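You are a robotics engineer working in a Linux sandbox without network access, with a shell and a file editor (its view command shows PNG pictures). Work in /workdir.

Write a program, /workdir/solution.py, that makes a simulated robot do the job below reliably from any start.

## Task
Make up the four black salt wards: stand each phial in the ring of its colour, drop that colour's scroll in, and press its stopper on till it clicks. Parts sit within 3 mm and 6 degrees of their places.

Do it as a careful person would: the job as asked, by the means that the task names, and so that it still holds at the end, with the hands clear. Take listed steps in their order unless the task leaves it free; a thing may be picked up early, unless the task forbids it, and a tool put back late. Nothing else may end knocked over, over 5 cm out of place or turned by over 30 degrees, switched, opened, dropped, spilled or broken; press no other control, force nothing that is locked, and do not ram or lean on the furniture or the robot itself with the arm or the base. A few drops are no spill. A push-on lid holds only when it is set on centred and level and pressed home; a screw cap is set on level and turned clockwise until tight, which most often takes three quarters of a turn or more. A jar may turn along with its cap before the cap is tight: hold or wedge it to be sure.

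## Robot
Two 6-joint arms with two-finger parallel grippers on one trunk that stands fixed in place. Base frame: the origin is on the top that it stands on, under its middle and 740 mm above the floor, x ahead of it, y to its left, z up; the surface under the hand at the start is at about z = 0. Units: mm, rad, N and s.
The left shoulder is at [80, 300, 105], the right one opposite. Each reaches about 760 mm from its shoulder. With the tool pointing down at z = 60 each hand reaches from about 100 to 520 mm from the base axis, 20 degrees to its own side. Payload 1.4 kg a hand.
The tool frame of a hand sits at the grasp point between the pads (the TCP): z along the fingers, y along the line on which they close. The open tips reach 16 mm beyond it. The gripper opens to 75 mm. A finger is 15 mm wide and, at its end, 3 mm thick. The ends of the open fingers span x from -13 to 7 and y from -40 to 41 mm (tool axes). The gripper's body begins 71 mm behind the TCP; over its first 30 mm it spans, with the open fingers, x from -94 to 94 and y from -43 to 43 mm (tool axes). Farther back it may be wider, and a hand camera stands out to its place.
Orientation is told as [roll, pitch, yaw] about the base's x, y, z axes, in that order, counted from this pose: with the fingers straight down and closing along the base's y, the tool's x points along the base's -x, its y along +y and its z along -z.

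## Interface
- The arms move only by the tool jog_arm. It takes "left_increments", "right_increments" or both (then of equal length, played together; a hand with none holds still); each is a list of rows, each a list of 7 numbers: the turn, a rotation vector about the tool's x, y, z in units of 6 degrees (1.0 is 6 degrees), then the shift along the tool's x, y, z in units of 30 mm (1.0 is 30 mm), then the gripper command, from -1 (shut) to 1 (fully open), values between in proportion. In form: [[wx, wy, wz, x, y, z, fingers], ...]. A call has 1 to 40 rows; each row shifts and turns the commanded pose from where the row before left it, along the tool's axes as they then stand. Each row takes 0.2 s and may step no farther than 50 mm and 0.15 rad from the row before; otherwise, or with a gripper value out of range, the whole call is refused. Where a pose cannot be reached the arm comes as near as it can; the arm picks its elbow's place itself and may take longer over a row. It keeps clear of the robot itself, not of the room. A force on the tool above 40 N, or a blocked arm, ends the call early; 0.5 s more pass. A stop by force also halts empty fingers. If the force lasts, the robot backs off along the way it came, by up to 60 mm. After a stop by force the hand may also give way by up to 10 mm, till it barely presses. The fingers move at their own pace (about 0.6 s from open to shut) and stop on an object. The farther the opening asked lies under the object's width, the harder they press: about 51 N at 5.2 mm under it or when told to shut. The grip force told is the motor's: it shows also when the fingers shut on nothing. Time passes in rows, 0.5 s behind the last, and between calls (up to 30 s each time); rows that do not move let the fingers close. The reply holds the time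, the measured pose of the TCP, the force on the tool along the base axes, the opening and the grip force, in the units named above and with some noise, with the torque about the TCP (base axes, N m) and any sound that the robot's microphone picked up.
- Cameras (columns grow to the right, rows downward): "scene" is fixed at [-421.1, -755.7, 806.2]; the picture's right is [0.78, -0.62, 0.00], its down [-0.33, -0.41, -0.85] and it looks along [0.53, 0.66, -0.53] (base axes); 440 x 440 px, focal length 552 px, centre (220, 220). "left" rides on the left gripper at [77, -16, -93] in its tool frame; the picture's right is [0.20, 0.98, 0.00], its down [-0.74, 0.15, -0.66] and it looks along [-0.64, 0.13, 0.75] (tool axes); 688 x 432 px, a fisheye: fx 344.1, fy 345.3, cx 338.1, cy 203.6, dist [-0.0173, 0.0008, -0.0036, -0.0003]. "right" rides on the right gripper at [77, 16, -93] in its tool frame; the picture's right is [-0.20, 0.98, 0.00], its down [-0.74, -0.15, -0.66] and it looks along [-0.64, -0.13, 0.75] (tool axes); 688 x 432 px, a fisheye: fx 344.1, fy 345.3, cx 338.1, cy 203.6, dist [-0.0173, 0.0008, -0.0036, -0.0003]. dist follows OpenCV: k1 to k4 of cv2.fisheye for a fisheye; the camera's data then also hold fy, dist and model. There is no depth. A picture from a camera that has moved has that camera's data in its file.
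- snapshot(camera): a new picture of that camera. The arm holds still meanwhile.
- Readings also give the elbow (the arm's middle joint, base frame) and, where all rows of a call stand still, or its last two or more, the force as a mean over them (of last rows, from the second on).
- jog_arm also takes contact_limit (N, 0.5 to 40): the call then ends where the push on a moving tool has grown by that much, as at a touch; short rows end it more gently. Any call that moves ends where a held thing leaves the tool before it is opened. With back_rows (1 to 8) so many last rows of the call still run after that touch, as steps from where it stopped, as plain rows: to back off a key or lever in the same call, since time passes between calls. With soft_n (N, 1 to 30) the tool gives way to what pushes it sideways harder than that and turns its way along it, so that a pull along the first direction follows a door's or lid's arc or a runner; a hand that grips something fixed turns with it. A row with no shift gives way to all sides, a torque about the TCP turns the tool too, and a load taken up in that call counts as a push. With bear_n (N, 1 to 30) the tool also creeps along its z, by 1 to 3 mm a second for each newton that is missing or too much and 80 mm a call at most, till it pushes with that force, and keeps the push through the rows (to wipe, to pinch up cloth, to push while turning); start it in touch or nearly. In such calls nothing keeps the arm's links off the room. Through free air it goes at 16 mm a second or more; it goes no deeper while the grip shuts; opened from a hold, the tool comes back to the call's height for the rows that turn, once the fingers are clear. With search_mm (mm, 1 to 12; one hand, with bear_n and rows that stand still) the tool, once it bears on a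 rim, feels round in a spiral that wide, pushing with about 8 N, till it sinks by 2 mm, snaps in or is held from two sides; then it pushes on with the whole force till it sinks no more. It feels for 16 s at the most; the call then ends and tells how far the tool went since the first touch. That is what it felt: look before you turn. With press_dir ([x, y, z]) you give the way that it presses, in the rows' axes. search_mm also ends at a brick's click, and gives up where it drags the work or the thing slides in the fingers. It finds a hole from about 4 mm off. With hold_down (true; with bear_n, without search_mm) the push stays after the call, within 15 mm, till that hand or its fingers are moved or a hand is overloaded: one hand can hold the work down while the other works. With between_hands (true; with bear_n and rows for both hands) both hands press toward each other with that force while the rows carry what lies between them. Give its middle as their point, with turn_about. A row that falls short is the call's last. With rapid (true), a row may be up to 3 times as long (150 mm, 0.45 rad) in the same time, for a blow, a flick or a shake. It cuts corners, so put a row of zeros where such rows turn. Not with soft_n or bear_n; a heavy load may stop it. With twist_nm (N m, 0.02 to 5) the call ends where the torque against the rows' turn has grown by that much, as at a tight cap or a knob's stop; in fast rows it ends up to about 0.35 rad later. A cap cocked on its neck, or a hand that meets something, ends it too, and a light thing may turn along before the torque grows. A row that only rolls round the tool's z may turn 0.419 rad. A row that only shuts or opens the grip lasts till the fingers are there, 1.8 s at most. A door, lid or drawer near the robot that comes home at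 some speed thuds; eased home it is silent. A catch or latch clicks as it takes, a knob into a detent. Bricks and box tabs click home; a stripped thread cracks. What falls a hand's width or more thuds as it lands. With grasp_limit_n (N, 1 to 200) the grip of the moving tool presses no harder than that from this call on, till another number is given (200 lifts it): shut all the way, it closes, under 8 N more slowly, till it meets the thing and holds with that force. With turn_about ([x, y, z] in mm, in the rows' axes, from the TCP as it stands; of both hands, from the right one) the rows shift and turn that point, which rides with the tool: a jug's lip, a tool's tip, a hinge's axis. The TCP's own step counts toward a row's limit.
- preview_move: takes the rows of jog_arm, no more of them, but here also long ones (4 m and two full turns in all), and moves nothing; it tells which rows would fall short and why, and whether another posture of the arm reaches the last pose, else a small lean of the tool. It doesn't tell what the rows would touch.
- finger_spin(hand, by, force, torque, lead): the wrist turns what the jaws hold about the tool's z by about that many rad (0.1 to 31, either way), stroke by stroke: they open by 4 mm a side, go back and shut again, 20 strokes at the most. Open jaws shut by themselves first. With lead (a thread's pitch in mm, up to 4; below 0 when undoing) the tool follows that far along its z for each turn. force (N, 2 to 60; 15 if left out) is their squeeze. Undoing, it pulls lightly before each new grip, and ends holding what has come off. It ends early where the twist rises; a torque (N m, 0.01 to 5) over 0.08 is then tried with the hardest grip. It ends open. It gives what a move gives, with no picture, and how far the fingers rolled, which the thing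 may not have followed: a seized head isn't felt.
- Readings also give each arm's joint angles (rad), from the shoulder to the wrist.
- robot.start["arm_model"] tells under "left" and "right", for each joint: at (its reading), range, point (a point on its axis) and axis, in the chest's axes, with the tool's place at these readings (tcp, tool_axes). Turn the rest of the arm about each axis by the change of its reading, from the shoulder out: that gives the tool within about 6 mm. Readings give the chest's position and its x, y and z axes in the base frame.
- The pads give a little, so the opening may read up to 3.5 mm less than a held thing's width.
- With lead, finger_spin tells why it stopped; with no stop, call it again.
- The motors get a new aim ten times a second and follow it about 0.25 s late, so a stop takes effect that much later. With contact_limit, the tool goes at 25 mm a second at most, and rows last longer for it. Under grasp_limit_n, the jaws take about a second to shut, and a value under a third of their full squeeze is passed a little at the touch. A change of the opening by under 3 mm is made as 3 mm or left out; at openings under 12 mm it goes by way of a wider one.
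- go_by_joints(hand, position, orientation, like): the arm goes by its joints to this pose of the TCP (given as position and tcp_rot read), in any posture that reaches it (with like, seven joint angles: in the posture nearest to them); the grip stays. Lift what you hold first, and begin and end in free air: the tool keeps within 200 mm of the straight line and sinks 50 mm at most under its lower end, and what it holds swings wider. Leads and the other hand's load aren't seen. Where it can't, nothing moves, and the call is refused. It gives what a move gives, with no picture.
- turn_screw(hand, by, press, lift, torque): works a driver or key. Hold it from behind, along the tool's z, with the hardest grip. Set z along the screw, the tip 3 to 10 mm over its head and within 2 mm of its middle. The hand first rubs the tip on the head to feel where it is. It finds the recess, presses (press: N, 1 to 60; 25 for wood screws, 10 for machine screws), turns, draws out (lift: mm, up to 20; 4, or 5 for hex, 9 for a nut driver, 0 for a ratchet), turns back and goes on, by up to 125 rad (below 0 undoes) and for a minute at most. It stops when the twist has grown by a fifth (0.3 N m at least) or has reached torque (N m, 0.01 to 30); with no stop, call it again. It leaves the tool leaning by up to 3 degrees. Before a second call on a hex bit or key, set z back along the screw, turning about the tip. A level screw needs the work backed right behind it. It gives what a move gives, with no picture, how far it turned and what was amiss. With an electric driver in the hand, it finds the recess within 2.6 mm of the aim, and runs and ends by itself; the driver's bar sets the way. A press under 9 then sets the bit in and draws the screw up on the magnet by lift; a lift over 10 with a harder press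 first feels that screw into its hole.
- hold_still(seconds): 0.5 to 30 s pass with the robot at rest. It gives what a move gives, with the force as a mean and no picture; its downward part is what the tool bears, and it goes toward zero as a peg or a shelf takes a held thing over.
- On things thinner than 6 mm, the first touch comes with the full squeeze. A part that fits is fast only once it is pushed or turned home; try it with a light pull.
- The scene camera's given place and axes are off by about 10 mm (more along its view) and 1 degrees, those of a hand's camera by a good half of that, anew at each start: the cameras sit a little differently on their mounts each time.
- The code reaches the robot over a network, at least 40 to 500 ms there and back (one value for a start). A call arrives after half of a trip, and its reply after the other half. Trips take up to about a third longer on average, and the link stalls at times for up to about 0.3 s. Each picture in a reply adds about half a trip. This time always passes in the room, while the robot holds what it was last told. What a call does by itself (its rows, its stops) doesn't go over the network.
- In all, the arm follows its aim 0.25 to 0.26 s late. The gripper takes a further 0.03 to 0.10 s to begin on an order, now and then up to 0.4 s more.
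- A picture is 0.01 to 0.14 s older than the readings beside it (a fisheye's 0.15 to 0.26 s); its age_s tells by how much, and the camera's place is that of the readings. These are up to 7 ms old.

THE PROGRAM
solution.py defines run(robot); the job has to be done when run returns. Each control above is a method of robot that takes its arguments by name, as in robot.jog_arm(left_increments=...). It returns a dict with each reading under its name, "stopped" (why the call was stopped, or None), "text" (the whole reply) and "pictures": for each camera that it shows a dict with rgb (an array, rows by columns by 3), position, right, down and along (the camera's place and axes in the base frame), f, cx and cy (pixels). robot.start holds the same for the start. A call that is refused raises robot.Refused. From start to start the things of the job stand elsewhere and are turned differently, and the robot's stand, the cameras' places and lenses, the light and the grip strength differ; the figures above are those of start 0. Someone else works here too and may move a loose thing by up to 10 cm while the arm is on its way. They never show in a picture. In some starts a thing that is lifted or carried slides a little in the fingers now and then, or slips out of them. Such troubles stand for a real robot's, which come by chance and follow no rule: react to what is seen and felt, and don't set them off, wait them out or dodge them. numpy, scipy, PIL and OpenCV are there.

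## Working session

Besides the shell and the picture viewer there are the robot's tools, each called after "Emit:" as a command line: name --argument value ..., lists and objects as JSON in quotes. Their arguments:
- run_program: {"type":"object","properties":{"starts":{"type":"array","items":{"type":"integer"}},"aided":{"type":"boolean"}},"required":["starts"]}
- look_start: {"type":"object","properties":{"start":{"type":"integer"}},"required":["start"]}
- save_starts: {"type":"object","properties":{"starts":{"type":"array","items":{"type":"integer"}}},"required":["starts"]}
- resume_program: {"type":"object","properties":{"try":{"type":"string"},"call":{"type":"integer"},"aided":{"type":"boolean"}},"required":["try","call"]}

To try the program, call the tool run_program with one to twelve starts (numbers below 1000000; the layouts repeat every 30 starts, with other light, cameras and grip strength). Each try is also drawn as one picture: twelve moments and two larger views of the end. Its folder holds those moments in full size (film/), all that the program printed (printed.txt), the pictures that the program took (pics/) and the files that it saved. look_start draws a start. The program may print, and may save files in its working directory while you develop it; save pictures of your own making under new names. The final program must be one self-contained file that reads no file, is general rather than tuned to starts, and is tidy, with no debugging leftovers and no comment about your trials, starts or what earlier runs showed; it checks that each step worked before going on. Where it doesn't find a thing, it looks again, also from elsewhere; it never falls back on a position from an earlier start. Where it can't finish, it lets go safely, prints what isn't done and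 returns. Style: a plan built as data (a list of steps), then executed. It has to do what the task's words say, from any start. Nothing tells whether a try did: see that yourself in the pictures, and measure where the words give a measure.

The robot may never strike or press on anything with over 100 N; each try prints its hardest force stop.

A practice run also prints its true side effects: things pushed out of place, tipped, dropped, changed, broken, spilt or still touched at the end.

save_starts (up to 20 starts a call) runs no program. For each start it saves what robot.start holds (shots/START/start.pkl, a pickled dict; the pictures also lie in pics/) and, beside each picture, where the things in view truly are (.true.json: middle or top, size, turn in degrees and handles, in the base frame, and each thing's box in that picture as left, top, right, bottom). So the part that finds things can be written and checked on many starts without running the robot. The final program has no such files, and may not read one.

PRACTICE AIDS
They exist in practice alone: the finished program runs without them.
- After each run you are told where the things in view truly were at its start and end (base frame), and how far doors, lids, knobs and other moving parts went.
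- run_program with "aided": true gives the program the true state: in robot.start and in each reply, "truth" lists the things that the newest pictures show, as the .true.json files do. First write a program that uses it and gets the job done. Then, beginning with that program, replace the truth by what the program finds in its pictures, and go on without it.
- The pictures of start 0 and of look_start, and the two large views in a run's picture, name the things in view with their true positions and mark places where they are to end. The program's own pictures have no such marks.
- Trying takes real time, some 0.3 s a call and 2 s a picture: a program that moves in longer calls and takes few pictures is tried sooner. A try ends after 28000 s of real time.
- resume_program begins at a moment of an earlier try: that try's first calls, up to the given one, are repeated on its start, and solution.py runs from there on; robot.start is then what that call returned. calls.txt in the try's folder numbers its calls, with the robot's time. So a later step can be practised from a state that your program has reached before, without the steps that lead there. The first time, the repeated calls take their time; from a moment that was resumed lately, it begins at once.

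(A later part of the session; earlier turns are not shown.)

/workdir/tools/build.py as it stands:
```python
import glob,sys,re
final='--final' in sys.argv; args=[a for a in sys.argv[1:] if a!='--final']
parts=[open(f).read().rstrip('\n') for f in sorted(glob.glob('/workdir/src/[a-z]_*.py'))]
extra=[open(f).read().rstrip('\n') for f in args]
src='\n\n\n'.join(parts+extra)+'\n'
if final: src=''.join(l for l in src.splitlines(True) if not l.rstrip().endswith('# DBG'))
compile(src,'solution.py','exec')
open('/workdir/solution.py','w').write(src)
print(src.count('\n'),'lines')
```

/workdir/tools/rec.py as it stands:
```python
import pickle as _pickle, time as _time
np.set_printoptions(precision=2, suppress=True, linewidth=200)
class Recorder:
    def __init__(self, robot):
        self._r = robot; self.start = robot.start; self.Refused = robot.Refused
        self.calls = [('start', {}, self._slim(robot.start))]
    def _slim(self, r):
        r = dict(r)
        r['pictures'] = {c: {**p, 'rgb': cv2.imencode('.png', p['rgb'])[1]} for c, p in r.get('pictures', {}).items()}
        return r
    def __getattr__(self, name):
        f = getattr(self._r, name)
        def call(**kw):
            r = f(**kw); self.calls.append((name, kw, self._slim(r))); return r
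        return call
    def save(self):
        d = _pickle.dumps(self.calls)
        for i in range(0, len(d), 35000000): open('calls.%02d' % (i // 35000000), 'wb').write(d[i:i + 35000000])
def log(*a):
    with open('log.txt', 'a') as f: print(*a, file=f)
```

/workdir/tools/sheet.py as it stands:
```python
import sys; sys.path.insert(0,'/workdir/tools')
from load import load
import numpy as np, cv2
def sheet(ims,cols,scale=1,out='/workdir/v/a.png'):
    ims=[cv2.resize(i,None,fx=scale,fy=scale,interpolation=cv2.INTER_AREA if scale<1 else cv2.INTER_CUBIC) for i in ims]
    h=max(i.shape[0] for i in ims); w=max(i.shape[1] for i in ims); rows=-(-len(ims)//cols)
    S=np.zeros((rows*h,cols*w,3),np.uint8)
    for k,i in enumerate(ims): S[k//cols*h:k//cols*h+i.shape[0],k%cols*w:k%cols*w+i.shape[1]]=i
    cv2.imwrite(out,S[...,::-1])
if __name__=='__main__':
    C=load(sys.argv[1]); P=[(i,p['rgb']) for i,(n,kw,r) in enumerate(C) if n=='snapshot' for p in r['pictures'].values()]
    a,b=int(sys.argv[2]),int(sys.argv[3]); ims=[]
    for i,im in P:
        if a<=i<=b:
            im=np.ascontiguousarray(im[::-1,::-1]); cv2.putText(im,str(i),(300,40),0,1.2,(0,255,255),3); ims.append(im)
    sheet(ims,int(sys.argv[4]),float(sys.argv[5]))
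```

```bash
cd /workdir && cat tools/ps.py; awk '$2>185 && $2<300' runs/030_start1268/calls.txt | tr '\n' ';' | cut -c1-2500; ls runs/030_start1268/pics | grep png | tr '\n' ' ' | cut -c1-1500
```

```text
# ps.py RUN A B COLS SCALE [crop] : sheet of a try's pics
import sys,glob,cv2,numpy as np
from sheet import sheet
run,a,b,cols,sc=sys.argv[1:6]; ims=[]
for f in sorted(glob.glob(f'/workdir/runs/{run}/pics/*.png')):
    n=int(f.split('/')[-1].split('_')[0])
    if int(a)<=n<=int(b):
        im=cv2.imread(f)[::-1,::-1,::-1]
        if len(sys.argv)>6: im=im[130:370,230:470]
        im=np.ascontiguousarray(im); cv2.putText(im,str(n),(5,25),0,.8,(0,255,255),2); ims.append(im)
sheet(ims,int(cols),float(sc))
102 186.2 s jog_arm;103 187.8 s jog_arm;104 189.5 s jog_arm;105 190.6 s jog_arm;106 192.5 s jog_arm;107 192.7 s snapshot;108 196.2 s jog_arm;109 196.4 s snapshot;110 199.2 s jog_arm;111 200.9 s jog_arm;112 201.1 s snapshot;113 204.6 s jog_arm;114 204.7 s snapshot;115 211.5 s jog_arm;116 211.6 s snapshot;117 217.0 s jog_arm;118 220.7 s jog_arm;119 220.9 s snapshot;120 228.4 s jog_arm;121 231.6 s jog_arm;122 231.7 s snapshot;123 234.6 s jog_arm;124 238.6 s jog_arm;125 238.7 s snapshot;126 242.1 s jog_arm;127 242.3 s snapshot;128 247.3 s jog_arm;129 247.5 s snapshot;130 251.8 s jog_arm;131 251.9 s snapshot;132 255.4 s jog_arm;133 255.6 s snapshot;134 262.2 s jog_arm;135 262.3 s snapshot;136 267.8 s jog_arm;137 271.6 s jog_arm;138 271.7 s snapshot;139 278.2 s jog_arm;140 281.2 s jog_arm;141 281.3 s snapshot;142 283.1 s jog_arm;143 284.4 s jog_arm;144 285.5 s jog_arm;145 286.6 s jog_arm;146 288.3 s jog_arm;147 290.2 s jog_arm;148 290.3 s snapshot;149 295.7 s jog_arm;150 295.8 s snapshot;
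000_left.png 000_right.png 000_scene.png 002_right.png 004_right.png 007_right.png 009_right.png 012_right.png 014_right.png 017_right.png 019_right.png 022_right.png 024_right.png 027_right.png 029_right.png 031_right.png 035_left.png 038_left.png 040_left.png 043_left.png 045_left.png 047_left.png 050_left.png 052_left.png 055_left.png 057_left.png 062_left.png 070_left.png 073_left.png 075_left.png 090_left.png 093_left.png 101_left.png 103_left.png 105_left.png 117_left.png 123_left.png 130_left.png 132_left.png 136_left.png 138_left.png 140_left.png 144_right.png 148_left.png 151_left.png 154_left.png 156_left.png 158_left.png 161_left.png 163_left.png 167_right.png 170_left.png 178_left.png 180_left.png 183_left.png 191_left.png 194_left.png 201_left.png 203_left.png 206_left.png 218_left.png 220_left.png 227_left.png 229_left.png 232_left.png 242_left.png 245_left.png 252_left.png 254_left.png 256_left.png 263_left.png 265_left.png 272_left.png 274_left.png 276_left.png 285_left.png 288_right.png 296_right.png 298_right.png 300_right.png 307_right.png 310_right.png 317_right.png 319_right.png 321_right.png 335_right.png 337_right.png 344_right.png 347_right.png 349_right.png 359_right.png 363_left.png 370_left.png 372_left.png 374_left.png 388_left.png 390_left.png 393_left.png 397_right.png 400_left.png 407_left.png 409_left.png 411_left.png 418_left.png 430_left.png 432_left.png 434_left.png 437_left.png 
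```

```bash
cd /workdir && cat src/g_world.py
```

```text
# ---------------------------------------------------------------- what lies on the table

def postures(kind, tilt):
    """The axes of a part that lies with this tilt."""
    turns = np.arange(0, np.pi if kind == "scroll" else 2 * np.pi, 20 * DEG)
    return np.cos(tilt * DEG) * UP + np.sin(tilt * DEG) * bearing(turns if tilt < 180 else turns[:1])


def on_ray(view, pixel, kind, colour, floor, axis=UP):
    """A part resting on this floor whose colour shows at this pixel; None if that is off the table."""
    ray, patch = view.rays(pixel), PATCHES[kind][0].height * axis
    reach = (floor + rest_height(kind, axis) + patch[2] - view.eye[2]) / min(ray[2], -1e-3)
    return Thing.resting(kind, colour, view.eye + reach * ray - patch, floor, axis) if 0 < reach < 520 else None


def likeness(verdicts):
    """The mean match of some pictures, each counting as much as it has in view."""
    return sum(match * share for match, share, _ in verdicts) / (sum(share for _, share, _ in verdicts) + 0.1)


def support(thing, witnesses):
    """How well a thing's colour matches some pictures, and the thing moved to where they show it."""
    for _ in range(3):
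        verdicts = [view.overlap(thing, clear) for view, clear in witnesses]
        shifts = [shift for match, share, shift in verdicts if share > 0.5 and match > 0.05]
        shift = np.median(shifts, 0) if shifts else np.zeros(3)
        if np.linalg.norm(shift) < 0.7:
            break
        thing = thing.carried(frame(position=shift))
    return likeness(verdicts), thing


def polish(match, thing, witnesses):
    """Shift and turn a thing in small steps as long as its match grows."""
    for _ in range(8):
        turns = [UP] * int(abs(thing.axis[2]) < 0.9) + [np.cross(UP, thing.axis) / 2] * int(thing.leaning)
        trials = [Thing(*thing.key, thing.centre + 2 * way, thing.axis) for way in bearing(np.arange(4) * 90 * DEG)]
        trials += [Thing.resting(*thing.key, thing.centre, thing.floor, turn(angle * DEG * about) @ thing.axis)
                   for about in turns for angle in (10, -10)]
        matches = [likeness([view.overlap(trial, clear) for view, clear in witnesses]) for trial in trials]
        if max(matches) < match + 0.003:
            break
        match, thing = max(matches), trials[np.argmax(matches)]
    return match, thing, witnesses


def sharpness(thing, witnesses):
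    """How much of a thing's outline these pictures show as edges."""
    shares = np.array([view.overlap(thing, clear)[1] for view, clear in witnesses])
    sightings = [view.measure(thing, clear, (4, 2.5, 2), (2, 2, 2, 0.08, 0.08)) for view, clear in witnesses]
    return shares @ [sighting.quality if sighting else 0 for sighting in sightings] / (shares.sum() + 0.1)


def distinct(guesses, count):
    """The best guesses, each (score, thing, ...), that differ in their place or their axis."""
    kept = []
    for guess in sorted(guesses, key=lambda guess: -guess[0]):
        if all(np.linalg.norm((guess[1].state - other[1].state) / [8, 8, 8, 1, 1, 1]) > 1 for other in kept):
            kept.append(guess)
    return kept[:count]


class World:
    """The parts' poses, kept up to date from every picture."""

    def __init__(self, arms):
        self.arms = arms
        self.things, self.boxes, self.leaflet = {}, {}, None
        self.views, self.sightings, self.last_seen = [], [], {}

    @property
    def left_limit(self):
        """How far to the left the room is known to be free: a little beyond the arm, the phials and their board."""
        phials = [thing for thing in (self.last_seen | self.things).values() if thing.kind == "phial" and thing.upright]
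        limits = [self.arms[0].chain.base[1] + 100, *(phial.centre[1] + 120 for phial in phials)]
        board = self.boxes.get("phial board")
        return max(limits + [board.pose[1, 3] + board.size[1] / 2 + 115] if board else limits)

    @property
    def riders(self):
        """The rings, and the parts that stand in the holder."""
        return [thing for thing in self.things.values()
                if thing.kind == "ring" or self.floor_at(thing.centre) == HOLDER[2]]

    def home(self, kind, colour):
        """A part as it sits in its place; None as long as what takes it is not in its own."""
        taker = self.things.get((FITS[kind].taker, colour))
        if taker is None or not (taker.kind == "ring" or self.at_home(*taker.key)):
            return None
        centre = taker.centre + taker.axis * (FITS[kind].height - taker.centre[2])
        return Thing(kind, colour, centre, taker.axis, [0.8, 0.8, 0.8, 0.015, 0.015, 0.01])

    def at_home(self, kind, colour):
        home, thing = self.home(kind, colour), self.things.get((kind, colour))
        return bool(home and thing and np.linalg.norm(home.centre - thing.centre) < 5)

    def loose(self, colour):
        """The keys of a colour's parts that are neither in their places nor in a hand."""
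        held = {arm.load.key for arm in self.arms if arm.load}
        return {(kind, colour) for kind in FITS if not self.at_home(kind, colour)} - held

    def views_of(self, things):
        """The pictures that confirm any of these things."""
        return [sighting.view for sighting in self.sightings if sighting.thing in things]

    def others(self, thing):
        return [other for other in self.things.values() if other.key != thing.key] + list(self.boxes.values())

    def forget(self, key):
        if key in self.things:
            self.last_seen[key] = self.things.pop(key)

    def floor_at(self, place, margin=0):
        """The height of what lies under a place, with the boxes grown by the margin."""
        return max([0] + [box.size[2] for box in self.boxes.values() if box.footprint(place) < margin])

    def floors_for(self, kind, place):
        """The heights at which a part may stand about there; phials may stand in sockets."""
        tops = {self.floor_at(place, margin) for margin in (-20, 20)}
        under = {name for name, box in self.boxes.items() if box.footprint(place) < 20}
        unknown = SEATS.keys() - self.boxes.keys()
        return tops | {seat for name, seat in SEATS.items() if kind == "phial" and name in (under or unknown)}

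    def fit_holder(self, views):
        """Enter the holder, from the rings on its top; tells whether they are all known.

        A single ring that is missing is taken to be on that free place in the row which looks most like it.
        """
        rings = np.array([thing.centre for thing in self.things.values() if thing.kind == "ring"])
        if len(rings) < len(COLOURS) - 1:
            return False
        row = np.linalg.svd(rings - rings.mean(0))[2][0]
        for colour in (colour for colour in COLOURS if ("ring", colour) not in self.things):
            places = [ring + side * RING_PITCH * row for ring in rings for side in (1, -1)]
            gaps = np.linalg.norm(np.array(places)[:, None] - rings, axis=2) / RING_PITCH
            guesses = [Thing("ring", colour, place) for place, gap in zip(places, gaps)
                       if gap.min() > 0.5 and gap.max() < 3.5]
            matches = [support(guess, self.witnesses(guess, views))[0] for guess in guesses]
            if max(matches, default=0) < 0.15:
                return False
            self.things["ring", colour] = guesses[np.argmax(matches)]
            rings = np.vstack([rings, self.things["ring", colour].centre])
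        self.boxes["holder"] = Box(frame(turn(np.arctan2(row[1], row[0]) * UP), rings.mean(0) * [1, 1, 0.5]), HOLDER)
        return True

    def carry_along(self, riders):
        """Enter parts that have moved as one body, once two of them have been found again."""
        pairs = [(old.centre, self.things[old.key].centre) for old in riders if old.key in self.things]
        if len(pairs) > 1:
            (first, first_now), (last, last_now) = pairs[0], pairs[-1]
            if abs(np.linalg.norm(last - first) - np.linalg.norm(last_now - first_now)) < 4:
                rotation = turn(angle_about(UP, last - first, last_now - first_now) * UP)
                motion = frame(rotation, (first_now - rotation @ first) * [1, 1, 0])
                for old in riders:
                    self.things.setdefault(old.key, Thing(*old.key, apply(motion, old.centre)))

    def rough_sightings(self, view):
        """Upright parts that one picture shows by their shape alone, before the arms are calibrated."""
        clear = view.open
        for colour in COLOURS:
            for pixel, area in view.blobs(colour):
                guesses = []
                for kind in BODIES:
                    thing = on_ray(view, pixel, kind, colour, np.mean(FLOORS[kind]))
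                    printed = kind != "ring" and view.on_paper(pixel, area)
                    if thing is None or printed or view.overlap(thing, clear)[1] < 0.9:
                        continue
                    scale = np.sqrt(view.render(thing, PATCHES[kind][0])[1].sum() / area)
                    if 0.85 < scale < 1.25:
                        thing.state = np.r_[view.eye + (thing.centre - view.eye) * scale, UP]
                        thing.state[:3] += view.overlap(thing, clear)[2]
                        guesses.append((view.overlap(thing, clear)[0], thing))
                score, thing = max(guesses, key=lambda guess: guess[0], default=(0, None))
                sighting = view.measure(thing, clear, (4, 3, 2), (8, 8, 8, 0.06, 0.06)) if score > 0.7 else None
                if sighting:
                    yield sighting

    def calibrate(self):
        """A first fit of the arms' errors, from parts that several pictures agree on."""
        for view in self.views:
            view.place()
        rough, agreed = [s for view in self.views for s in self.rough_sightings(view)], []
        for kind, colour in itertools.product(BODIES, COLOURS):
            same = [s for s in rough if (s.thing.kind, s.thing.colour) == (kind, colour)]
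            groups = [[t for t in same if np.linalg.norm(t.thing.centre - s.thing.centre) < 45] for s in same]
            group = max(groups, key=len, default=[])
            if len(group) > 1:
                place = np.median([s.thing.centre for s in group], 0)
                thing = Thing.resting(kind, colour, place, np.mean(FLOORS[kind]))
                thing.spread[2] += np.ptp(FLOORS[kind])
                agreed += [replace(s, thing=thing) for s in group]
        for tolerance in (60, 20, 8, 4):
            adjust(self.arms, agreed, 2, tolerance)
        for view in self.views:
            view.place()

    def take_stock(self):
        """Find everything in the pictures so far; a first pass over the upright parts serves to calibrate the arms."""
        self.calibrate()
        for least, tilted in ((0.55, False), (0.45, True)):
            self.things, self.sightings = {}, []
            self.boxes = find_boards(self.views)
            self.leaflet = find_leaflet(self.views, self.boxes.values())
            self.search(self.views, set(itertools.product(BODIES, COLOURS)), least, tilted)
            for _ in range(2):
                self.fit_holder(self.views)
                self.refit()
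        self.fit_holder(self.views)

    def renew(self, views):
        """Find the boards, the leaflet and all loose parts anew, in fresh pictures of the whole table."""
        self.boxes |= find_boards(views)
        self.leaflet = find_leaflet(views, self.boxes.values()) or self.leaflet
        loose = set().union(*map(self.loose, COLOURS))
        for key in loose:
            self.forget(key)
        self.search(views, loose, 0.45)

    def seeds(self, kind, colour, views):
        """Each patch of the part's colour that nothing else accounts for: an upright guess, the view and the pixel."""
        known = [thing for thing in self.things.values() if thing.colour == colour]
        floors = set(FLOORS[kind])
        if kind != "ring" and (kind, colour) in self.last_seen:
            floors |= {BOARD_TOP, HOLDER[2]}
        for view in views:
            for (pixel, area), floor in itertools.product(view.blobs(shade(kind, colour), known), floors):
                thing = on_ray(view, pixel, kind, colour, floor)
                if thing is None or (kind != "ring" and floor not in self.floors_for(kind, thing.centre)):
                    continue
                printed = self.leaflet and self.leaflet.distance(np.linspace(view.eye, thing.centre, 40)).min() < -12
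                broadside = Thing(kind, colour, thing.centre, across(unit(thing.centre - view.eye))[0])
                areas = [view.render(guess, PATCHES[kind][0])[1].sum() for guess in (thing, broadside)]
                if not printed and 0.1 * areas[0] < area < 1.7 * max(areas):
                    yield thing, view, pixel

    def witnesses(self, thing, views):
        """The nearest pictures of a thing's place, each with the pixels that count for it."""
        facing = [view for view in views if sample(view.open, view.pixels(thing.centre))]
        facing.sort(key=lambda view: np.linalg.norm(view.eye - thing.centre))
        return [(view, view.clear(thing, self.others(thing))) for view in facing[:6]]

    def find(self, kind, colour, views, tilted):
        """The pose of a part that fits these pictures best, and how well it fits."""
        guesses, tried = [], []
        for seed, origin, pixel in self.seeds(kind, colour, views):
            if all(np.linalg.norm(seed.centre - place) > 6 for place in tried):
                tried.append(seed.centre)
                witnesses = self.witnesses(seed, views)
                guesses.append((*support(seed, witnesses), witnesses, origin, pixel))
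        upright = distinct(guesses, 4)
        finalists = [polish(*guess[:3]) for guess in upright]
        for tilt in TILTS[kind] if tilted else ():
            guesses = []
            for (_, seed, witnesses, origin, pixel), axis in itertools.product(upright, postures(kind, tilt)):
                thing = Thing.resting(kind, colour, seed.centre, seed.floor, axis)
                if kind == "phial":
                    thing = on_ray(origin, pixel, kind, colour, self.floor_at(seed.centre), axis) or thing
                guesses.append((*support(thing, witnesses), witnesses))
            finalists += [polish(*guess) for guess in distinct(guesses, 3)]
        usual = self.last_seen[kind, colour].axis if (kind, colour) in self.last_seen else UP
        verdicts = [((match + sharpness(thing, witnesses)) / 2 - 0.04 * (thing.axis @ usual < 0.8), thing)
                    for match, thing, witnesses in finalists if match > 0.25]
        return max(verdicts, key=lambda verdict: verdict[0], default=(0, None))

    def search(self, views, wanted, least, any_pose=True):
        """Enter those of the wanted parts that these pictures show, the plainest first."""
        for tilted, enough in ((False, 0.78), (any_pose, least)):
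            for colour in COLOURS:
                while missing := [kind for kind in BODIES if (kind, colour) in wanted - self.things.keys()]:
                    guesses = [self.find(kind, colour, views, tilted) for kind in missing]
                    score, thing = max(guesses, key=lambda guess: guess[0])
                    if score < enough:
                        break
                    self.things[thing.key] = thing
                    self.sightings += filter(None, (self.sight(view, thing) for view in views if self.sightings))
                    thing.score = score  # DBG
                    log("   found", thing, round(score, 2), thing.state.round(2))  # DBG
        adjust(self.arms, self.sightings)

    def reconsider(self, thing):
        """Find a part anew if the latest picture leaves any doubt about it, with earlier ones if it hasn't moved."""
        view, views = self.views[-1], self.views_of([thing])
        if view not in views:
            views = [view]
        elif thing.upright and view.overlap(thing, view.clear(thing, self.others(thing)))[0] > 0.65:
            return
        else:
            self.sightings = [sighting for sighting in self.sightings if sighting.thing is not thing]
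        self.forget(thing.key)
        self.search(views, self.loose(thing.colour), 0.55)

    def sight(self, view, thing):
        """The thing as this picture shows it, if it is about where it should be."""
        if np.linalg.norm(thing.centre - view.eye) > 450 or unit(thing.centre - view.eye) @ view.pose[:3, 2] < 0.5:
            return None
        clear = view.clear(thing, self.others(thing))
        if view.overlap(thing, clear)[1] < 0.15:
            mouth_near = thing.kind == "phial" and np.linalg.norm(thing.centre + 50 * thing.axis - view.eye) < 220
            for any_edge in (False, True) if mouth_near else ():
                sighting = view.measure(thing, clear, (4, 2, 2), (2, 2, 0.3, 0.01, 0.01), any_edge)
                if sighting and sighting.quality > 0.5:
                    return sighting
            return None
        match, moved = support(thing, [(view, clear)])
        for guess in (thing, moved) if match > 0.2 else ():
            sighting = view.measure(guess, clear, (4, 2.5, 2))
            if sighting:
                return replace(sighting, thing=thing)
        return None

    def refit(self):
        """Measure every part anew in every picture so far."""
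        sightings = [self.sight(view, thing) for view in self.views for thing in self.things.values()]
        self.sightings = [sighting for sighting in sightings if sighting]
        adjust(self.arms, self.sightings, 3)
        for view in self.views:
            view.place()

    def observe(self, view):
        """Take in a new picture."""
        self.views.append(view)
        self.sightings += filter(None, (self.sight(view, thing) for thing in self.things.values()))
        adjust(self.arms, self.sightings)
        log("   view", len(self.views) - 1, " ".join(f"{s.thing.colour[0]}{s.thing.kind[:2]}:{s.misfit:.0f}" for s in self.sightings if s.view is view), (view.slack / DEG).round(2))  # DBG
        self.sightings = [sighting for sighting in self.sightings if sighting.view is not view or sighting.misfit < 8]

    def votes(self, thing, views):
        """How many more of these pictures show the thing where it should be than show that place without it."""
        total = 0
        for view in views:
            clear = view.clear(thing, self.others(thing))
            match, share, _ = view.overlap(thing, clear)
            if view in self.views_of([thing]):
                total += 1
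            elif share > 0.25:
                tint = view.tint(thing, clear) if thing.kind == "scroll" and thing.floor > HOLDER[2] else 0
                total += 1 if match > 0.3 or tint > 0.11 else -int(tint < 0.04)
                log("   votes", thing, round(match, 2), round(share, 2), round(tint, 2))  # DBG
        return total
```

```bash
cd /workdir/tools && rm -f ../v/a.png && python3 ps.py 030_start1268 138 183 4 0.5
```

```text
(no output)
```

View /workdir/v/a.png

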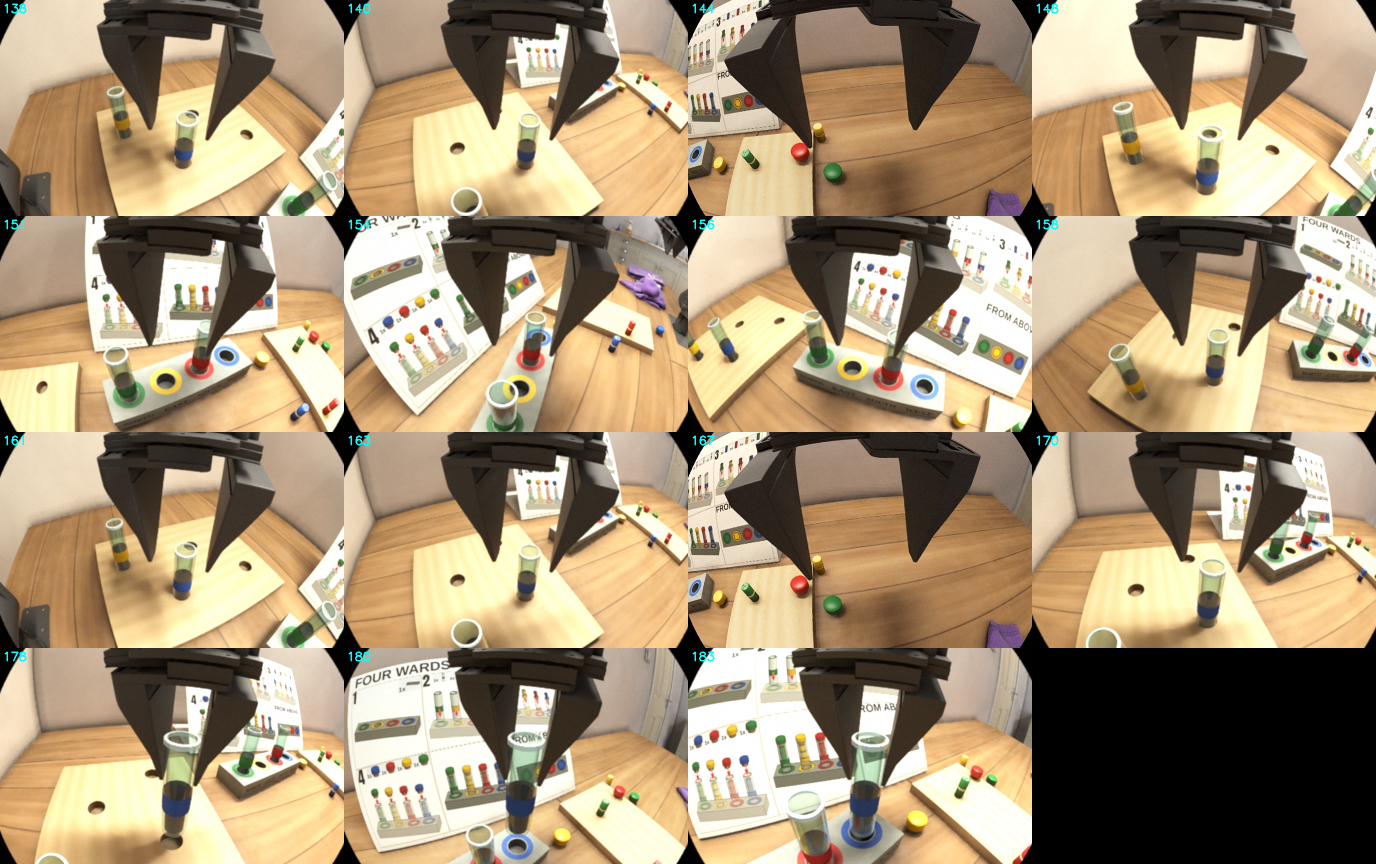

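```bash
cd /workdir && cat src/e_view.py src/d_things.py
```

```text
# ---------------------------------------------------------------- seeing parts in one picture

# How a load may have slid in the fingers, the likeliest first: the ranges of its drop, side shift and swing
# (mm and degrees), how far a fit may depart from those, and the score that ends the search.
SLIDES = [
    (([0], [0], [0]), (1, 0.3, 0.6), 1.05),
    ((range(-8, 42, 2), [0], range(-28, 29, 4)), (2, 0.4, 1.5), 0.95),
    ((range(-6, 31, 3), range(-10, 11, 2), range(-48, 49, 8)), (2, 1.5, 3), 0.6),
]


def fill(canvas, pixels, value):
    cv2.fillPoly(canvas, [np.int32(np.round(pixels * 16))], value, cv2.LINE_8, 4)


def joined(mask, reach):
    """The mask with its narrow gaps closed."""
    disc = cv2.getStructuringElement(cv2.MORPH_ELLIPSE, (2 * round(reach) + 1,) * 2)
    return cv2.morphologyEx(np.uint8(mask), cv2.MORPH_CLOSE, disc) > 0


def sample(image, pixels):
    """The image at these pixels, and zero outside it."""
    column, row = np.moveaxis(np.int32(np.round(pixels)), -1, 0)
    inside = (column >= 0) & (column < image.shape[1]) & (row >= 0) & (row < image.shape[0])
    return image[row * inside, column * inside] * inside


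@dataclass
class Sighting:
    """A part's centre and axis in a camera's frame; the weight turns a misfit into standard deviations."""
    view: "View"
    thing: Thing
    state: np.ndarray
    weight: np.ndarray
    quality: float
    misfit: float = 0.0


class View:
    """A hand camera's picture and the arm's state when it was taken."""

    def __init__(self, picture, arm):
        self.image, self.lens, self.arm = cv2.LUT(picture["rgb"], arm.balance), Lens(picture), arm
        self.q, self.ways, self.width, self.load = arm.q, arm.ways, arm.width, arm.load
        self.slack = np.zeros(6)
        self.place()

    def place(self):
        self.pose = self.arm.true_tool(self.q, self.ways, self.slack) @ self.arm.mount

    @property
    def eye(self):
        return self.pose[:3, 3]

    def pixels(self, points):
        return self.lens.project((points - self.eye) @ self.pose[:3, :3])

    def rays(self, pixels):
        return self.lens.rays(pixels) @ self.pose[:3, :3].T

    @lru_cache(maxsize=100)
    def mask(self, colour):
        smooth = cv2.GaussianBlur(self.image, (0, 0), 0.7)
        mask = (paint(smooth, colour) > 0) & (self.brightness > 24)
        if colour in ("yellow", "cream"):
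            mask &= cv2.dilate(np.uint8(self.mask("green")), np.ones((7, 7), np.uint8)) == 0
        return mask

    @cached_property
    def brightness(self):
        return cv2.GaussianBlur(self.image, (0, 0), 0.7).max(-1)

    @cached_property
    def exposure(self):
        return np.median(self.brightness)

    def blobs(self, colour, known=()):
        """The middles and areas of the patches of this colour that lie beside the known things."""
        covered = np.zeros(self.image.shape[:2], np.uint8)
        for thing in known:
            if unit(thing.centre - self.eye) @ self.pose[:3, 2] > 0.3:
                fill(covered, self.pixels(thing.silhouette(self.eye)), 1)
        mask = joined(self.mask(colour), 4) & (cv2.dilate(covered, np.ones((5, 5), np.uint8)) == 0)
        _, _, stats, middles = cv2.connectedComponentsWithStats(np.uint8(mask))
        return [(middle, area) for middle, area in zip(middles[1:], stats[1:, 4]) if area > 60]

    def on_paper(self, pixel, area):
        """Whether the surroundings of a patch are white or grey, not wood."""
        around = np.float32([sample(self.image[..., k], pixel + CIRCLE * (area ** 0.5 + 4)) for k in (0, 2)])
        return np.median((around[0] - around[1]) / (around[0] + 1)) < 0.2

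    def uncovered(self, sides, load=None):
        """The pixels that these fingers and the load leave free."""
        canvas = np.zeros(self.image.shape[:2], np.uint8)
        cv2.circle(canvas, np.int32(self.lens.centre), 335, 1, -1)
        for shape in self.arm.shadows(self.lens, self.width, sides, load):
            fill(canvas, shape, 0)
        return cv2.erode(canvas, np.ones((5, 5), np.uint8))

    @cached_property
    def open(self):
        return self.uncovered((1, -1), self.load)

    def clear(self, thing, others, canvas=None):
        """The pixels where nothing covers the thing or could be taken for it."""
        canvas = self.open.copy() if canvas is None else canvas
        for other in others:
            if other.hides(thing, self.eye):
                fill(canvas, self.pixels(other.silhouette(self.eye)), 0)
            elif other.colour == thing.colour and other.in_line(thing, self.eye):
                shapes = [self.pixels(shape) for shape in other.shapes(self.eye, PATCHES[other.kind][0])]
                cv2.fillPoly(canvas, [np.int32(np.round(shape)) for shape in shapes], 0)
        return canvas

    def render(self, thing, patch, margin=8):
        """The pixels round a patch, and which of them it should colour."""
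        shapes = [self.pixels(shape) for shape in thing.shapes(self.eye, patch)]
        corner = np.floor(shapes[0].min(0)) - margin
        width, height = np.int32(np.minimum(shapes[0].max(0) + margin - corner, 400))
        canvas = np.zeros((height, width), np.uint8)
        for shape, value in zip(shapes, (1, 0)):
            fill(canvas, shape - corner, value)
        return corner + np.stack(np.meshgrid(np.arange(width), np.arange(height)), -1), canvas > 0

    def telling(self, thing, pixels):
        """Which pixels could show the thing's colour: none in deep shade, in glare on its top or by its cork."""
        canvas, corner = np.uint8(sample(self.brightness, pixels) > max(30, self.exposure / 4)), pixels[0, 0]
        if thing.kind in ("scroll", "stopper") and thing.upright:
            top = np.zeros_like(canvas)
            fill(top, self.pixels(outline(self.eye, thing.centre, thing.axis, BODIES[thing.kind][2:])) - corner, 1)
            canvas[(top & sample(self.mask("glare"), pixels)) > 0] = 0
        elif thing.kind == "stopper":
            corks = thing.shapes(self.eye, PATCHES["stopper"][0])[1:]
            cv2.polylines(canvas, [np.int32(np.round(self.pixels(cork) - corner)) for cork in corks], True, 0, 2)
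        return canvas > 0

    def overlap(self, thing, clear):
        """How well the thing's colour matches the picture, what share of it is in view, and how far off it seems."""
        if unit(thing.centre - self.eye) @ self.pose[:3, 2] < 0.5:
            return 0.0, 0.0, np.zeros(3)
        pixels, drawn = self.render(thing, PATCHES[thing.kind][0])
        open_to_view = sample(clear, pixels) > 0
        seen = np.uint8(sample(self.mask(shade(*thing.key)), pixels))
        if (thing.kind in ("scroll", "stopper") or not thing.upright) and (seen & drawn).any():
            hull = np.zeros_like(seen)
            fill(hull, cv2.convexHull(cv2.findNonZero(seen & drawn))[:, 0], 1)
            seen |= hull & (thing.kind == "scroll" or sample(self.mask("glare"), pixels))
        seen = joined(seen, 700 / np.linalg.norm(thing.centre - self.eye))
        open_to_view &= seen | self.telling(thing, pixels)
        shown, seen = drawn & open_to_view, seen & open_to_view
        share = shown.sum() / max(drawn.sum(), 1)
        if not shown.any() or not seen.any():
            return 0.0, share, np.zeros(3)
        rays = self.rays(np.array([pixels[seen].mean(0), pixels[shown].mean(0)]))
        spots = rays / np.minimum(rays[:, 2:], -0.1) * (thing.centre[2] - self.eye[2])
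        match = (shown & seen).sum() / (shown | seen).sum()
        if thing.kind == "phial" and not thing.upright:
            match *= min(0.55 + 0.6 * self.salted(thing, clear), 1)
        return match, share, spots[0] - spots[1]

    def within(self, thing, patch, clear):
        """The colours of the clear pixels of a patch."""
        pixels, drawn = self.render(thing, patch)
        column, row = np.int32(pixels[drawn & (sample(clear, pixels) > 0)]).T
        return self.image[row, column]

    def salted(self, phial, clear):
        """What share of a phial's lower end shows darker than its neck."""
        salt, neck = (self.within(phial, patch, clear).max(1) for patch in (SALT, NECK))
        return ((salt < 0.87 * np.median(np.r_[neck, 0.8 * self.exposure])).sum() + 24) / (len(salt) + 30)

    def tint(self, scroll, clear):
        """How much of a scroll's colour shows through the glass of its phial."""
        colours = self.within(scroll, Patch([(5, -12), (5, 17)]), clear)
        return (np.median(hues(colours), 0) - GLASS) @ TINTS[scroll.colour] if len(colours) else 0

    def contour(self, thing, patch, clear):
        """Points on a patch's visible outline, their pixels and the normals there."""
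        around, drawn = self.render(thing, patch)
        found = []
        for shape, sign in zip(thing.shapes(self.eye, patch), (1, -1)):
            line = np.vstack([shape, shape[:1]])
            lengths = np.linalg.norm(np.diff(self.pixels(line), axis=0), axis=1)
            pieces = subdivide(line, lengths / 2.5)
            ends = self.pixels(pieces)
            points, pixels = pieces[:, 0], ends[:, 0]
            normal = sign * normals(ends, pixels.mean(0))
            keep = sample(drawn, pixels - normal - around[0, 0]) & ~sample(drawn, pixels + 2 * normal - around[0, 0])
            keep &= (sample(clear, pixels + 2 * normal) & sample(clear, pixels - 2 * normal)) > 0
            if sign < 0:
                sideways = across(thing.axis)
                keep &= unit((points - thing.centre) @ sideways.T) @ unit(sideways @ (self.eye - thing.centre)) > 0.3
            found.append(np.column_stack([points, pixels, normal])[keep])
        return np.split(np.vstack(found), [3, 5], 1)

    def measure(self, thing, clear, spans=(6, 3, 2), doubt=(3, 3, 3, 0.05, 0.05), any_edge=False):
        """Fit the thing's outline to the picture's edges; None if they aren't there."""
        fit, moved = thing, np.zeros(5)
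        sideways = across(thing.axis)
        for span in spans:
            rows, gaps, wanted = [], [], 0
            for number, patch in enumerate(PATCHES[thing.kind]):
                points, pixels, normal = self.contour(fit, patch, clear)
                if len(points) < 8:
                    continue
                colour = "white" if patch.white else shade(*thing.key)
                ends, found = edges(self.image, pixels, normal, None if any_edge else colour, span)
                nudged = self.pixels(points + np.eye(3)[:, None] / 10)
                slope = ((nudged - pixels) * normal).sum(-1).T * 10
                tilt = ((points - fit.centre) @ fit.axis)[:, None] * (slope @ sideways.T)
                tilt -= (points - fit.centre) @ sideways.T * (slope @ fit.axis)[:, None]
                rows.append(np.column_stack([slope, tilt, np.tile(np.eye(2)[number], (len(points), 1))])[found])
                gaps.append(((ends - pixels) * normal).sum(1)[found])
                wanted += len(points)
            if sum(map(len, gaps)) < max(14, 0.35 * wanted):
                return None
            rows, gaps = np.vstack(rows), np.concatenate(gaps)
            prior, step = np.r_[doubt, 0.25, 0.25] ** -2.0, np.zeros(7)
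            for scale in np.geomspace(span, span / 4, 5):
                weights = 1 / (1 + ((gaps - rows @ step) / scale) ** 2) ** 2 / 0.5 ** 2
                information, pull = rows.T * weights @ rows, rows.T @ (weights * gaps)
                step = np.linalg.solve(information + np.diag(prior), pull - prior * np.r_[moved, 0, 0])
            moved += step[:5]
            last, fit = fit, Thing(*thing.key, fit.centre + step[:3], unit(fit.axis + step[3:5] @ sideways))
        quality = (abs(gaps - rows @ step) < 0.7).sum() / max(wanted, 30)
        if quality < 0.45:
            return None
        covariance = np.linalg.inv(information + np.diag(np.array([40, 40, 40, 0.6, 0.6, 0.25, 0.25]) ** -2))
        step = covariance @ pull
        whiten = np.linalg.inv(np.linalg.cholesky(covariance[:5, :5] + np.diag([0.1, 0.1, 0.1, 0.005, 0.005]) ** 2))
        axes = self.pose[:3, :3]
        state = np.r_[(last.centre + step[:3] - self.eye) @ axes, (last.axis + step[3:5] @ sideways) @ axes]
        return Sighting(self, thing, state, np.hstack([whiten[:, :3] @ axes, whiten[:, 3:] @ sideways @ axes]), quality)

    def find_load(self):
        """The load's pose in the tool frame as this picture shows it, or None if it isn't in the hand."""
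        load, mount, pinch = self.load, self.arm.mount, np.array([0, 1.0, 0])
        tool, clear = self.pose @ np.linalg.inv(mount), self.uncovered([np.sign(mount[1, 3])])
        down = unit(-tool[2, :3] * [1, 0, 1])
        side = np.cross(down, pinch)

        def slid(drop, aside, angle):
            slide = frame(position=drop * down + aside * side - PAD)
            return load.carried(frame(turn(angle * DEG * pinch), PAD) @ slide)

        def match(guess):
            return self.overlap(guess.carried(tool), clear)[0]

        def oddness(slide):
            return abs(slide[1]) / 150 + abs(slide[2]) / 250

        def fitted(slide, doubt):
            guess = slid(*slide)
            sighting = self.measure(guess.carried(tool), clear, (3, 2, 2), (2, 2, 2, 0.05, 0.05), any_edge=True)
            if not sighting:
                return 0, guess
            swing = np.cross(pinch, [guess.centre - PAD, guess.axis]).ravel() * DEG
            give = np.kron(np.diag([0.4, 0.01]), pinch)
            ways = np.column_stack([np.r_[down, 0, 0, 0], np.r_[side, 0, 0, 0], swing, *give])
            ways[:, :3] *= doubt
            slopes = sighting.weight @ np.kron(np.eye(2), mount[:3, :3].T) @ ways
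            gap = sighting.weight @ (sighting.state - guess.carried(np.linalg.inv(mount)).state)
            step = np.linalg.solve(slopes.T @ slopes + np.eye(5), slopes.T @ gap)
            misfit, state = np.linalg.norm(np.r_[slopes @ step - gap, step]), guess.state + ways @ step
            fit = Thing(*load.key, state[:3], unit(state[3:]))
            log("   load", slide, round(sighting.quality, 2), round(match(fit), 2), (step[:3] * doubt).round(1), misfit.round(1)) if not any(slide) else 0  # DBG
            colour = match(fit)
            return (sighting.quality + colour / 2 - misfit / 30 - oddness(slide)) * (colour > 0.42), fit

        best = (0.5, None)
        for slides, doubt, enough in SLIDES:
            slides = sorted(itertools.product(*slides), key=lambda slide: oddness(slide) - match(slid(*slide)))
            score, fit = max((fitted(slide, doubt) for slide in slides[:12]), key=lambda guess: guess[0])
            if len(slides) > 1: log("   slid?", slides[0], round(match(slid(*slides[0])), 2), round(score, 2), (fit.state - load.state).round(2))  # DBG
            best = (score, fit) if score > best[0] + 0.12 else best
            if best[0] > enough:
                return best[1]
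        return slid(*slides[0]) if match(slid(*slides[0])) > 0.55 else None
# ---------------------------------------------------------------- the parts

@dataclass
class Patch:
    """A coloured convex piece of a round part, as (radius, height) pairs; a core at either end hides some of it."""
    profile: list
    cores: list = ()
    white: bool = False

    @property
    def height(self):
        return np.mean([height for _, height in self.profile])


@dataclass
class Fit:
    """How a kind of part is put in: into what, how deep, how exactly, and at what height its centre ends."""
    taker: str
    entry: float
    tolerance: float
    height: float


BODIES = {
    "ring": [(21.8, 0)],
    "phial": [(12.6, -50), (12.6, 50)],
    "scroll": [(6.75, -18.05), (7.7, -17.1), (7.7, 17.1), (6.75, 18.05)],
    "stopper": [(8.5, -14), (13.2, -6), (13.2, 6), (9, 8.2), (4, 9)],
}
PATCHES = {
    "ring": [Patch([(21.8, 0)], [[(14.4, 0.01)]])],
    "phial": [Patch([(12.54, -16.4), (12.54, 4)], [[(12.54, 4.01)], [(12.54, -16.41)]]),
              Patch([(12.72, 46), (12.72, 50)], [[(10.3, 50.01)]], white=True)],
    "scroll": [Patch(BODIES["scroll"])],
    "stopper": [Patch(BODIES["stopper"][1:], [[(9.7, -6.01), (8.5, -14)]])],
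}
SALT, NECK = Patch([(11, -48), (11, -19)]), Patch([(11, 12), (11, 42)])
FITS = {"phial": Fit("ring", 22, 0.6, 60), "scroll": Fit("phial", 14, 1.1, 80), "stopper": Fit("phial", 8, 0.8, 115.6)}
HOLDER, RING_PITCH = np.array([224.0, 68, 32]), 54.0
BOARDS = {"phial board": np.array([290.0, 240, 18]), "stopper board": np.array([290.0, 150, 18])}
LEAFLET, LEAFLET_LEAN = np.array([40.0, 430, 282]), 20 * DEG
BOARD_TOP = 18.0
SEATS = {"phial board": 4.0, "holder": 10.0}
FLOORS = {"ring": [HOLDER[2]], "phial": [*SEATS.values(), 0], "scroll": [0, BOARD_TOP], "stopper": [0, BOARD_TOP]}
TILTS = {"ring": [], "phial": [65, 90], "scroll": [90], "stopper": [63, 90, 131, 180]}
CIRCLE = bearing(np.arange(40) * 2 * np.pi / 40)[:, :2]

# One finger in the tool frame, y counted from its pad: the edges that the hand camera sees, and its bulk.
FINGER_OUTLINE = np.array([[-32.8, 1, -15], [-5.4, 0, 15.6], [6.3, 0.1, 16], [6.3, 2.8, 16], [6.3, 7.6, -11.3],
                           [6.3, 17.5, -35]])
FINGER_BULK = np.vstack([FINGER_OUTLINE[1:4], [[7, 29, -60], [7, 0, -60], [-72, 0, -60], [-72, 20, -60]]])
PAD = np.array([0, 0, 7.0])


def rest_height(kind, axis):
    """How far a part's centre lies above its lowest point."""
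    return max(radius * max(1 - axis[2] ** 2, 0) ** 0.5 - height * axis[2] for radius, height in BODIES[kind])


def outline(eye, centre, axis, profile):
    """The corners of a round convex body's outline as seen from the eye."""
    circle = CIRCLE @ across(axis)
    points = np.concatenate([centre + height * axis + radius * circle for radius, height in profile])
    look, rays = unit(centre - eye), points - eye
    flat = rays @ across(look).T / (rays @ look)[:, None]
    return points[cv2.convexHull(np.float32(flat * 1000), returnPoints=False)[:, 0]]


def subdivide(line, counts):
    """Evenly spread points on each piece of a polyline, each with a second point just behind it."""
    counts = np.maximum(np.asarray(counts, int), 1)
    piece = np.repeat(np.arange(len(counts)), counts)
    share = (np.arange(len(piece)) - (np.cumsum(counts) - counts)[piece] + 0.5) / counts[piece]
    return line[piece, None] + (share[:, None] + [0, 0.01])[..., None] * (line[piece + 1] - line[piece])[:, None]


class Thing:
    """A part in one resting place: its centre and axis, and what was assumed about them beforehand."""

    def __init__(self, kind, colour, centre, axis=UP, spread=None):
        self.kind, self.colour = kind, colour
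        self.state = self.expected = np.r_[centre, axis]
        if abs(axis[2]) > 0.99:
            level = [0.4, 0.01, 0.01, 0.01]
        elif self.leaning:
            level = [5, 0.15, 0.15, 0.15]
        else:
            level = [0.5, 0.15, 0.15, 0.04 if kind == "stopper" else 0.01]
        self.spread = np.array([20, 20, *level] if spread is None else spread, float)

    @classmethod
    def resting(cls, kind, colour, place, floor, axis=UP):
        return cls(kind, colour, [place[0], place[1], floor + rest_height(kind, axis)], axis)

    def __str__(self):
        return f"{self.colour} {self.kind}"

    @property
    def key(self):
        return self.kind, self.colour

    @property
    def centre(self):
        return self.state[:3]

    @property
    def axis(self):
        return unit(self.state[3:])

    @property
    def upright(self):
        return self.axis[2] > np.cos(12 * DEG)

    @property
    def leaning(self):
        return self.kind == "phial" and 0.1 < self.axis[2] < 0.95

    def carried(self, motion):
        return Thing(self.kind, self.colour, apply(motion, self.centre), motion[:3, :3] @ self.axis, self.spread)

    @property
    def floor(self):
        return self.centre[2] - rest_height(self.kind, self.axis)

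    def in_line(self, thing, eye):
        return unit(self.centre - eye) @ unit(thing.centre - eye) > 0.75

    def hides(self, thing, eye):
        nearer = np.linalg.norm(self.centre - eye) < np.linalg.norm(thing.centre - eye)
        return self.kind != "ring" and nearer and self.in_line(thing, eye)

    def silhouette(self, eye):
        return outline(eye, self.centre, self.axis, BODIES[self.kind])

    def shapes(self, eye, patch):
        """The outline of a patch and that of a core in front of it."""
        height = (eye - self.centre) @ self.axis
        cores = [core for core in patch.cores if (height - core[0][1]) * (core[0][1] - patch.height) > 0]
        return [outline(eye, self.centre, self.axis, profile) for profile in (patch.profile, *cores)]
```

```bash
cd /workdir && cat src/c_camera.py; cat tools/rp.py tools/tv.py; cat runs/030_start1268/pics/148_left.json | head -c 900
```

```text
# ---------------------------------------------------------------- pictures

# Hues of the wooden table top and of empty glass, and how a scroll behind the glass turns its hue.
WOOD, GLASS = np.array([0.26, 0.37]), np.array([-0.015, 0.195])
TINTS = {"red": (1, -0.2), "green": (-0.8, 0.6), "blue": (-0.3, -0.95), "yellow": (0.1, 1)}


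def hues(rgb):
    """The logarithms of red over green and of green over blue."""
    return -np.diff(np.log(rgb + np.float32(6)))


def white_balance(image):
    """A table of levels that takes a camera's colour cast out, judged by its picture of the table top."""
    pixels = cv2.GaussianBlur(image, (0, 0), 2).reshape(-1, 3)
    casts = hues(pixels[(pixels.max(1) > 100) & (pixels.max(1) < 235)]) - WOOD
    casts = np.vstack([casts[abs(casts).max(1) < 0.28], np.zeros((2000, 2))])
    redder, yellower = np.clip(np.median(casts[casts[:, 0] >= np.median(casts[:, 0])], 0), -0.15, 0.15)
    levels = np.arange(256.0)[None, :, None]
    gains = np.exp(np.array([-redder, 0, yellower]) * (1 - (levels / 255) ** 6))
    return np.uint8(np.clip((levels + 6) * gains - 5.5, 0, 255))


def paint(rgb, colour):
    """A score that is above zero where the pixels have this colour."""
    level = np.log(rgb + np.float32(6))
    a, b = np.moveaxis(-np.diff(level), -1, 0)
    bleached = np.clip(0.5 * (level[..., 1] - 5.2), 0, 0.15)
    if colour == "red":
        return np.minimum(a - 0.7 * b - 0.3, 3 * (b + 0.12))
    if colour == "green":
        return np.minimum(-a - 0.15, b)
    if colour == "blue":
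        return np.minimum(-b - 0.8 * a - 0.2, 2 * (-b - 0.05))
    if colour == "yellow":
        return np.minimum(b - 0.5 * a - 0.52 + bleached, 3 * (0.65 - a)) - 3 * np.maximum(-a - 0.08, 0)
    if colour == "cream":
        return b - 1.8 * np.maximum(a, 0) - 0.24 + 0.85 * bleached - 3 * np.maximum(-a - 0.08, 0)
    if colour == "glare":
        return np.minimum(level[..., 1] - 5.3, 0.15 - a)
    if colour == "white":
        return level[..., 2] - 4.8
    return 4.6 - level.max(-1)


def shade(kind, colour):
    """The colour by which a part is told; the yellow ring is paler than the rest."""
    return "cream" if (kind, colour) == ("ring", "yellow") else colour


def normals(outline, inside):
    """Unit normals of short pieces of outline (n, 2 ends, 2), pointing away from the inside."""
    normal = unit((outline[:, 1] - outline[:, 0])[:, ::-1] * [1, -1] + 1e-9)
    return normal * np.sign(((outline[:, 0] - inside) * normal).sum(1))[:, None]


def edges(image, pixels, normal, colour, span):
    """Where the colour ends along each normal, within the span, or with no colour where anything changes.

    Also tells which edges are there.
    """
    steps = np.arange(-span - 3, span + 3.01, 0.5)
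    places = np.float32(pixels[:, None] + steps[:, None] * normal[:, None])
    profile = np.float32(cv2.remap(image, places[..., 0], places[..., 1], cv2.INTER_LINEAR))
    score = paint(profile, colour) if colour else profile / (profile.mean((1, 2), keepdims=True) + 12)
    if colour in COLOURS:
        darkness = 42 - profile.max(-1)
        score = np.maximum(score, np.minimum(darkness / 40, 0.1) - 0.1 * np.maximum(-darkness, 0))
    inner, outer = (score[:, 2:-10] + score[:, 4:-8]) / 2, (score[:, 8:-4] + score[:, 10:-2]) / 2
    if colour:
        contrast = np.clip(inner, -0.5, 0.35) - np.clip(outer, -0.15, 0.8) + 0.2 * (inner - outer)
    else:
        contrast = 0.3 * np.linalg.norm(inner - outer, axis=-1) ** 0.5
    contrast *= np.exp(-0.3 * (steps[6:-6] / span) ** 2)
    rows, best = np.arange(len(pixels)), contrast.argmax(1)
    piece = profile[rows[:, None], best[:, None] + np.arange(13)]
    beyond = piece[:, 10:12].mean(1)
    step = piece[:, 1:3].mean(1) - beyond
    share = ((piece - beyond[:, None]) * step[:, None]).sum(2) / ((step ** 2).sum(1) + 1e-6)[:, None]
    offset = steps[best + 6] + (np.clip(share[:, 2:11], 0, 1).sum(1) - 4.5) / 2
    found = (contrast[rows, best] > 0.15) & (not colour or inner[rows, best] > -0.1)
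    found &= (places.min((1, 2)) > 1) & (places.max(1) < np.array(image.shape[1::-1]) - 2).all(1)
    return pixels + offset[:, None] * normal, found


class Lens:
    """A fisheye lens."""

    def __init__(self, picture):
        self.focal = np.array([picture["f"], picture["fy"]])
        self.centre = np.array([picture["cx"], picture["cy"]])
        self.stretch = np.r_[picture["dist"][::-1], 1]

    def project(self, points):
        radius = np.hypot(points[..., 0], points[..., 1]) + 1e-9
        angle = np.minimum(np.arctan2(radius, points[..., 2]), 1.5)
        scale = angle * np.polyval(self.stretch, angle ** 2) / radius
        return self.centre + self.focal * points[..., :2] * scale[..., None]

    def rays(self, pixels):
        flat = (pixels - self.centre) / self.focal
        angle = radius = np.linalg.norm(flat, axis=-1, keepdims=True) + 1e-9
        for _ in range(5):
            angle = radius / np.polyval(self.stretch, angle ** 2)
        return np.concatenate([flat * np.sin(angle) / radius, np.cos(angle)], -1)
# rp.py RUN CALL : replay a run's own solution.py on its recorded calls up to CALL, pickle the job -> v/rp_RUN_CALL.pkl ; job(RUN,CALL) loads it with current src classes
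import sys,pickle,io,os,types
sys.path.insert(0,'/workdir/tools')
def job(run,call):
    import S
    class U(pickle.Unpickler):
        def find_class(s,m,n): return getattr(S,n) if m=='sol' else super().find_class(m,n)
    return U(open(f'/workdir/v/rp_{run}_{call}.pkl','rb')).load()
if __name__=='__main__':
    from load import load
    run=sys.argv[1]; stops=sorted(map(int,sys.argv[2:])); C=load(run)
    M=types.ModuleType('sol'); sys.modules['sol']=M; exec(open(f'/workdir/runs/{run}/solution.py').read(),M.__dict__); M.log=lambda *a:None
    jobs=[]; init=M.Job.__init__
    def hook(s,r): init(s,r); jobs.append(s)
    M.Job.__init__=hook
    class Fake:
        class Refused(Exception): pass
        def __init__(s): s.i=0; s.start=C[0][2]; s.calls=[]
        def __reduce__(s): return (dict,())
        def __getattr__(s,name):
            if name.startswith('__'): raise AttributeError
            def f(**kw):
                if s.i==stops[0]:
                    pickle.dump(jobs[0],open(f'/workdir/v/rp_{run}_{stops.pop(0)}.pkl','wb'))
                    if not stops: os._exit(0)
                s.i+=1; assert C[s.i][0]==name,(s.i,name); return C[s.i][2]
            return f
    M.main(Fake())
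# tv.py RUN "thing name" VIEW.. : truth and pictures at these world-view numbers
from S import *
C=load(sys.argv[1]); S_=[(i,r) for i,(n,kw,r) in enumerate(C) if n=='snapshot']; ims=[]
for v in map(int,sys.argv[3:]):
    i,r=S_[v]; print(v,i,[(t['centre'],t['yaw'],t['tilt']) for t in r.get('truth',[]) if t['name']==sys.argv[2]])
    im=list(r['pictures'].values())[0]['rgb'].copy(); cv2.putText(im,str(v),(5,25),0,.8,(255,255,255),2); ims.append(im)
ims=ims[:6]; ims+=[ims[0]*0]*(len(ims)%2)
import os; os.system('rm -f ../v/a.png'); cv2.imwrite('../v/a.png',np.vstack([np.hstack(ims[i:i+2]) for i in range(0,len(ims),2)])[...,::-1])
{"position": [241.2, 246.4, 196.4], "right": [-0.8288, 0.5537, -0.0806], "down": [0.2134, 0.4459, 0.8693], "along": [0.5173, 0.7032, -0.4876], "f": 344.1, "cx": 338.1, "cy": 203.6, "fy": 345.3, "dist": [-0.0173, 0.0008, -0.0036, -0.0003], "model": "fisheye", "age_s": 0.221}
```

```bash
cd /workdir && python3 tools/build.py tools/rec.py && cp solution.py runs/sol031.py && df -h /workdir | tail -1 && du -sh runs
```

```text
2209 lines
/dev/vda        252G   11G   71G  13% /
6.9G	runs
```

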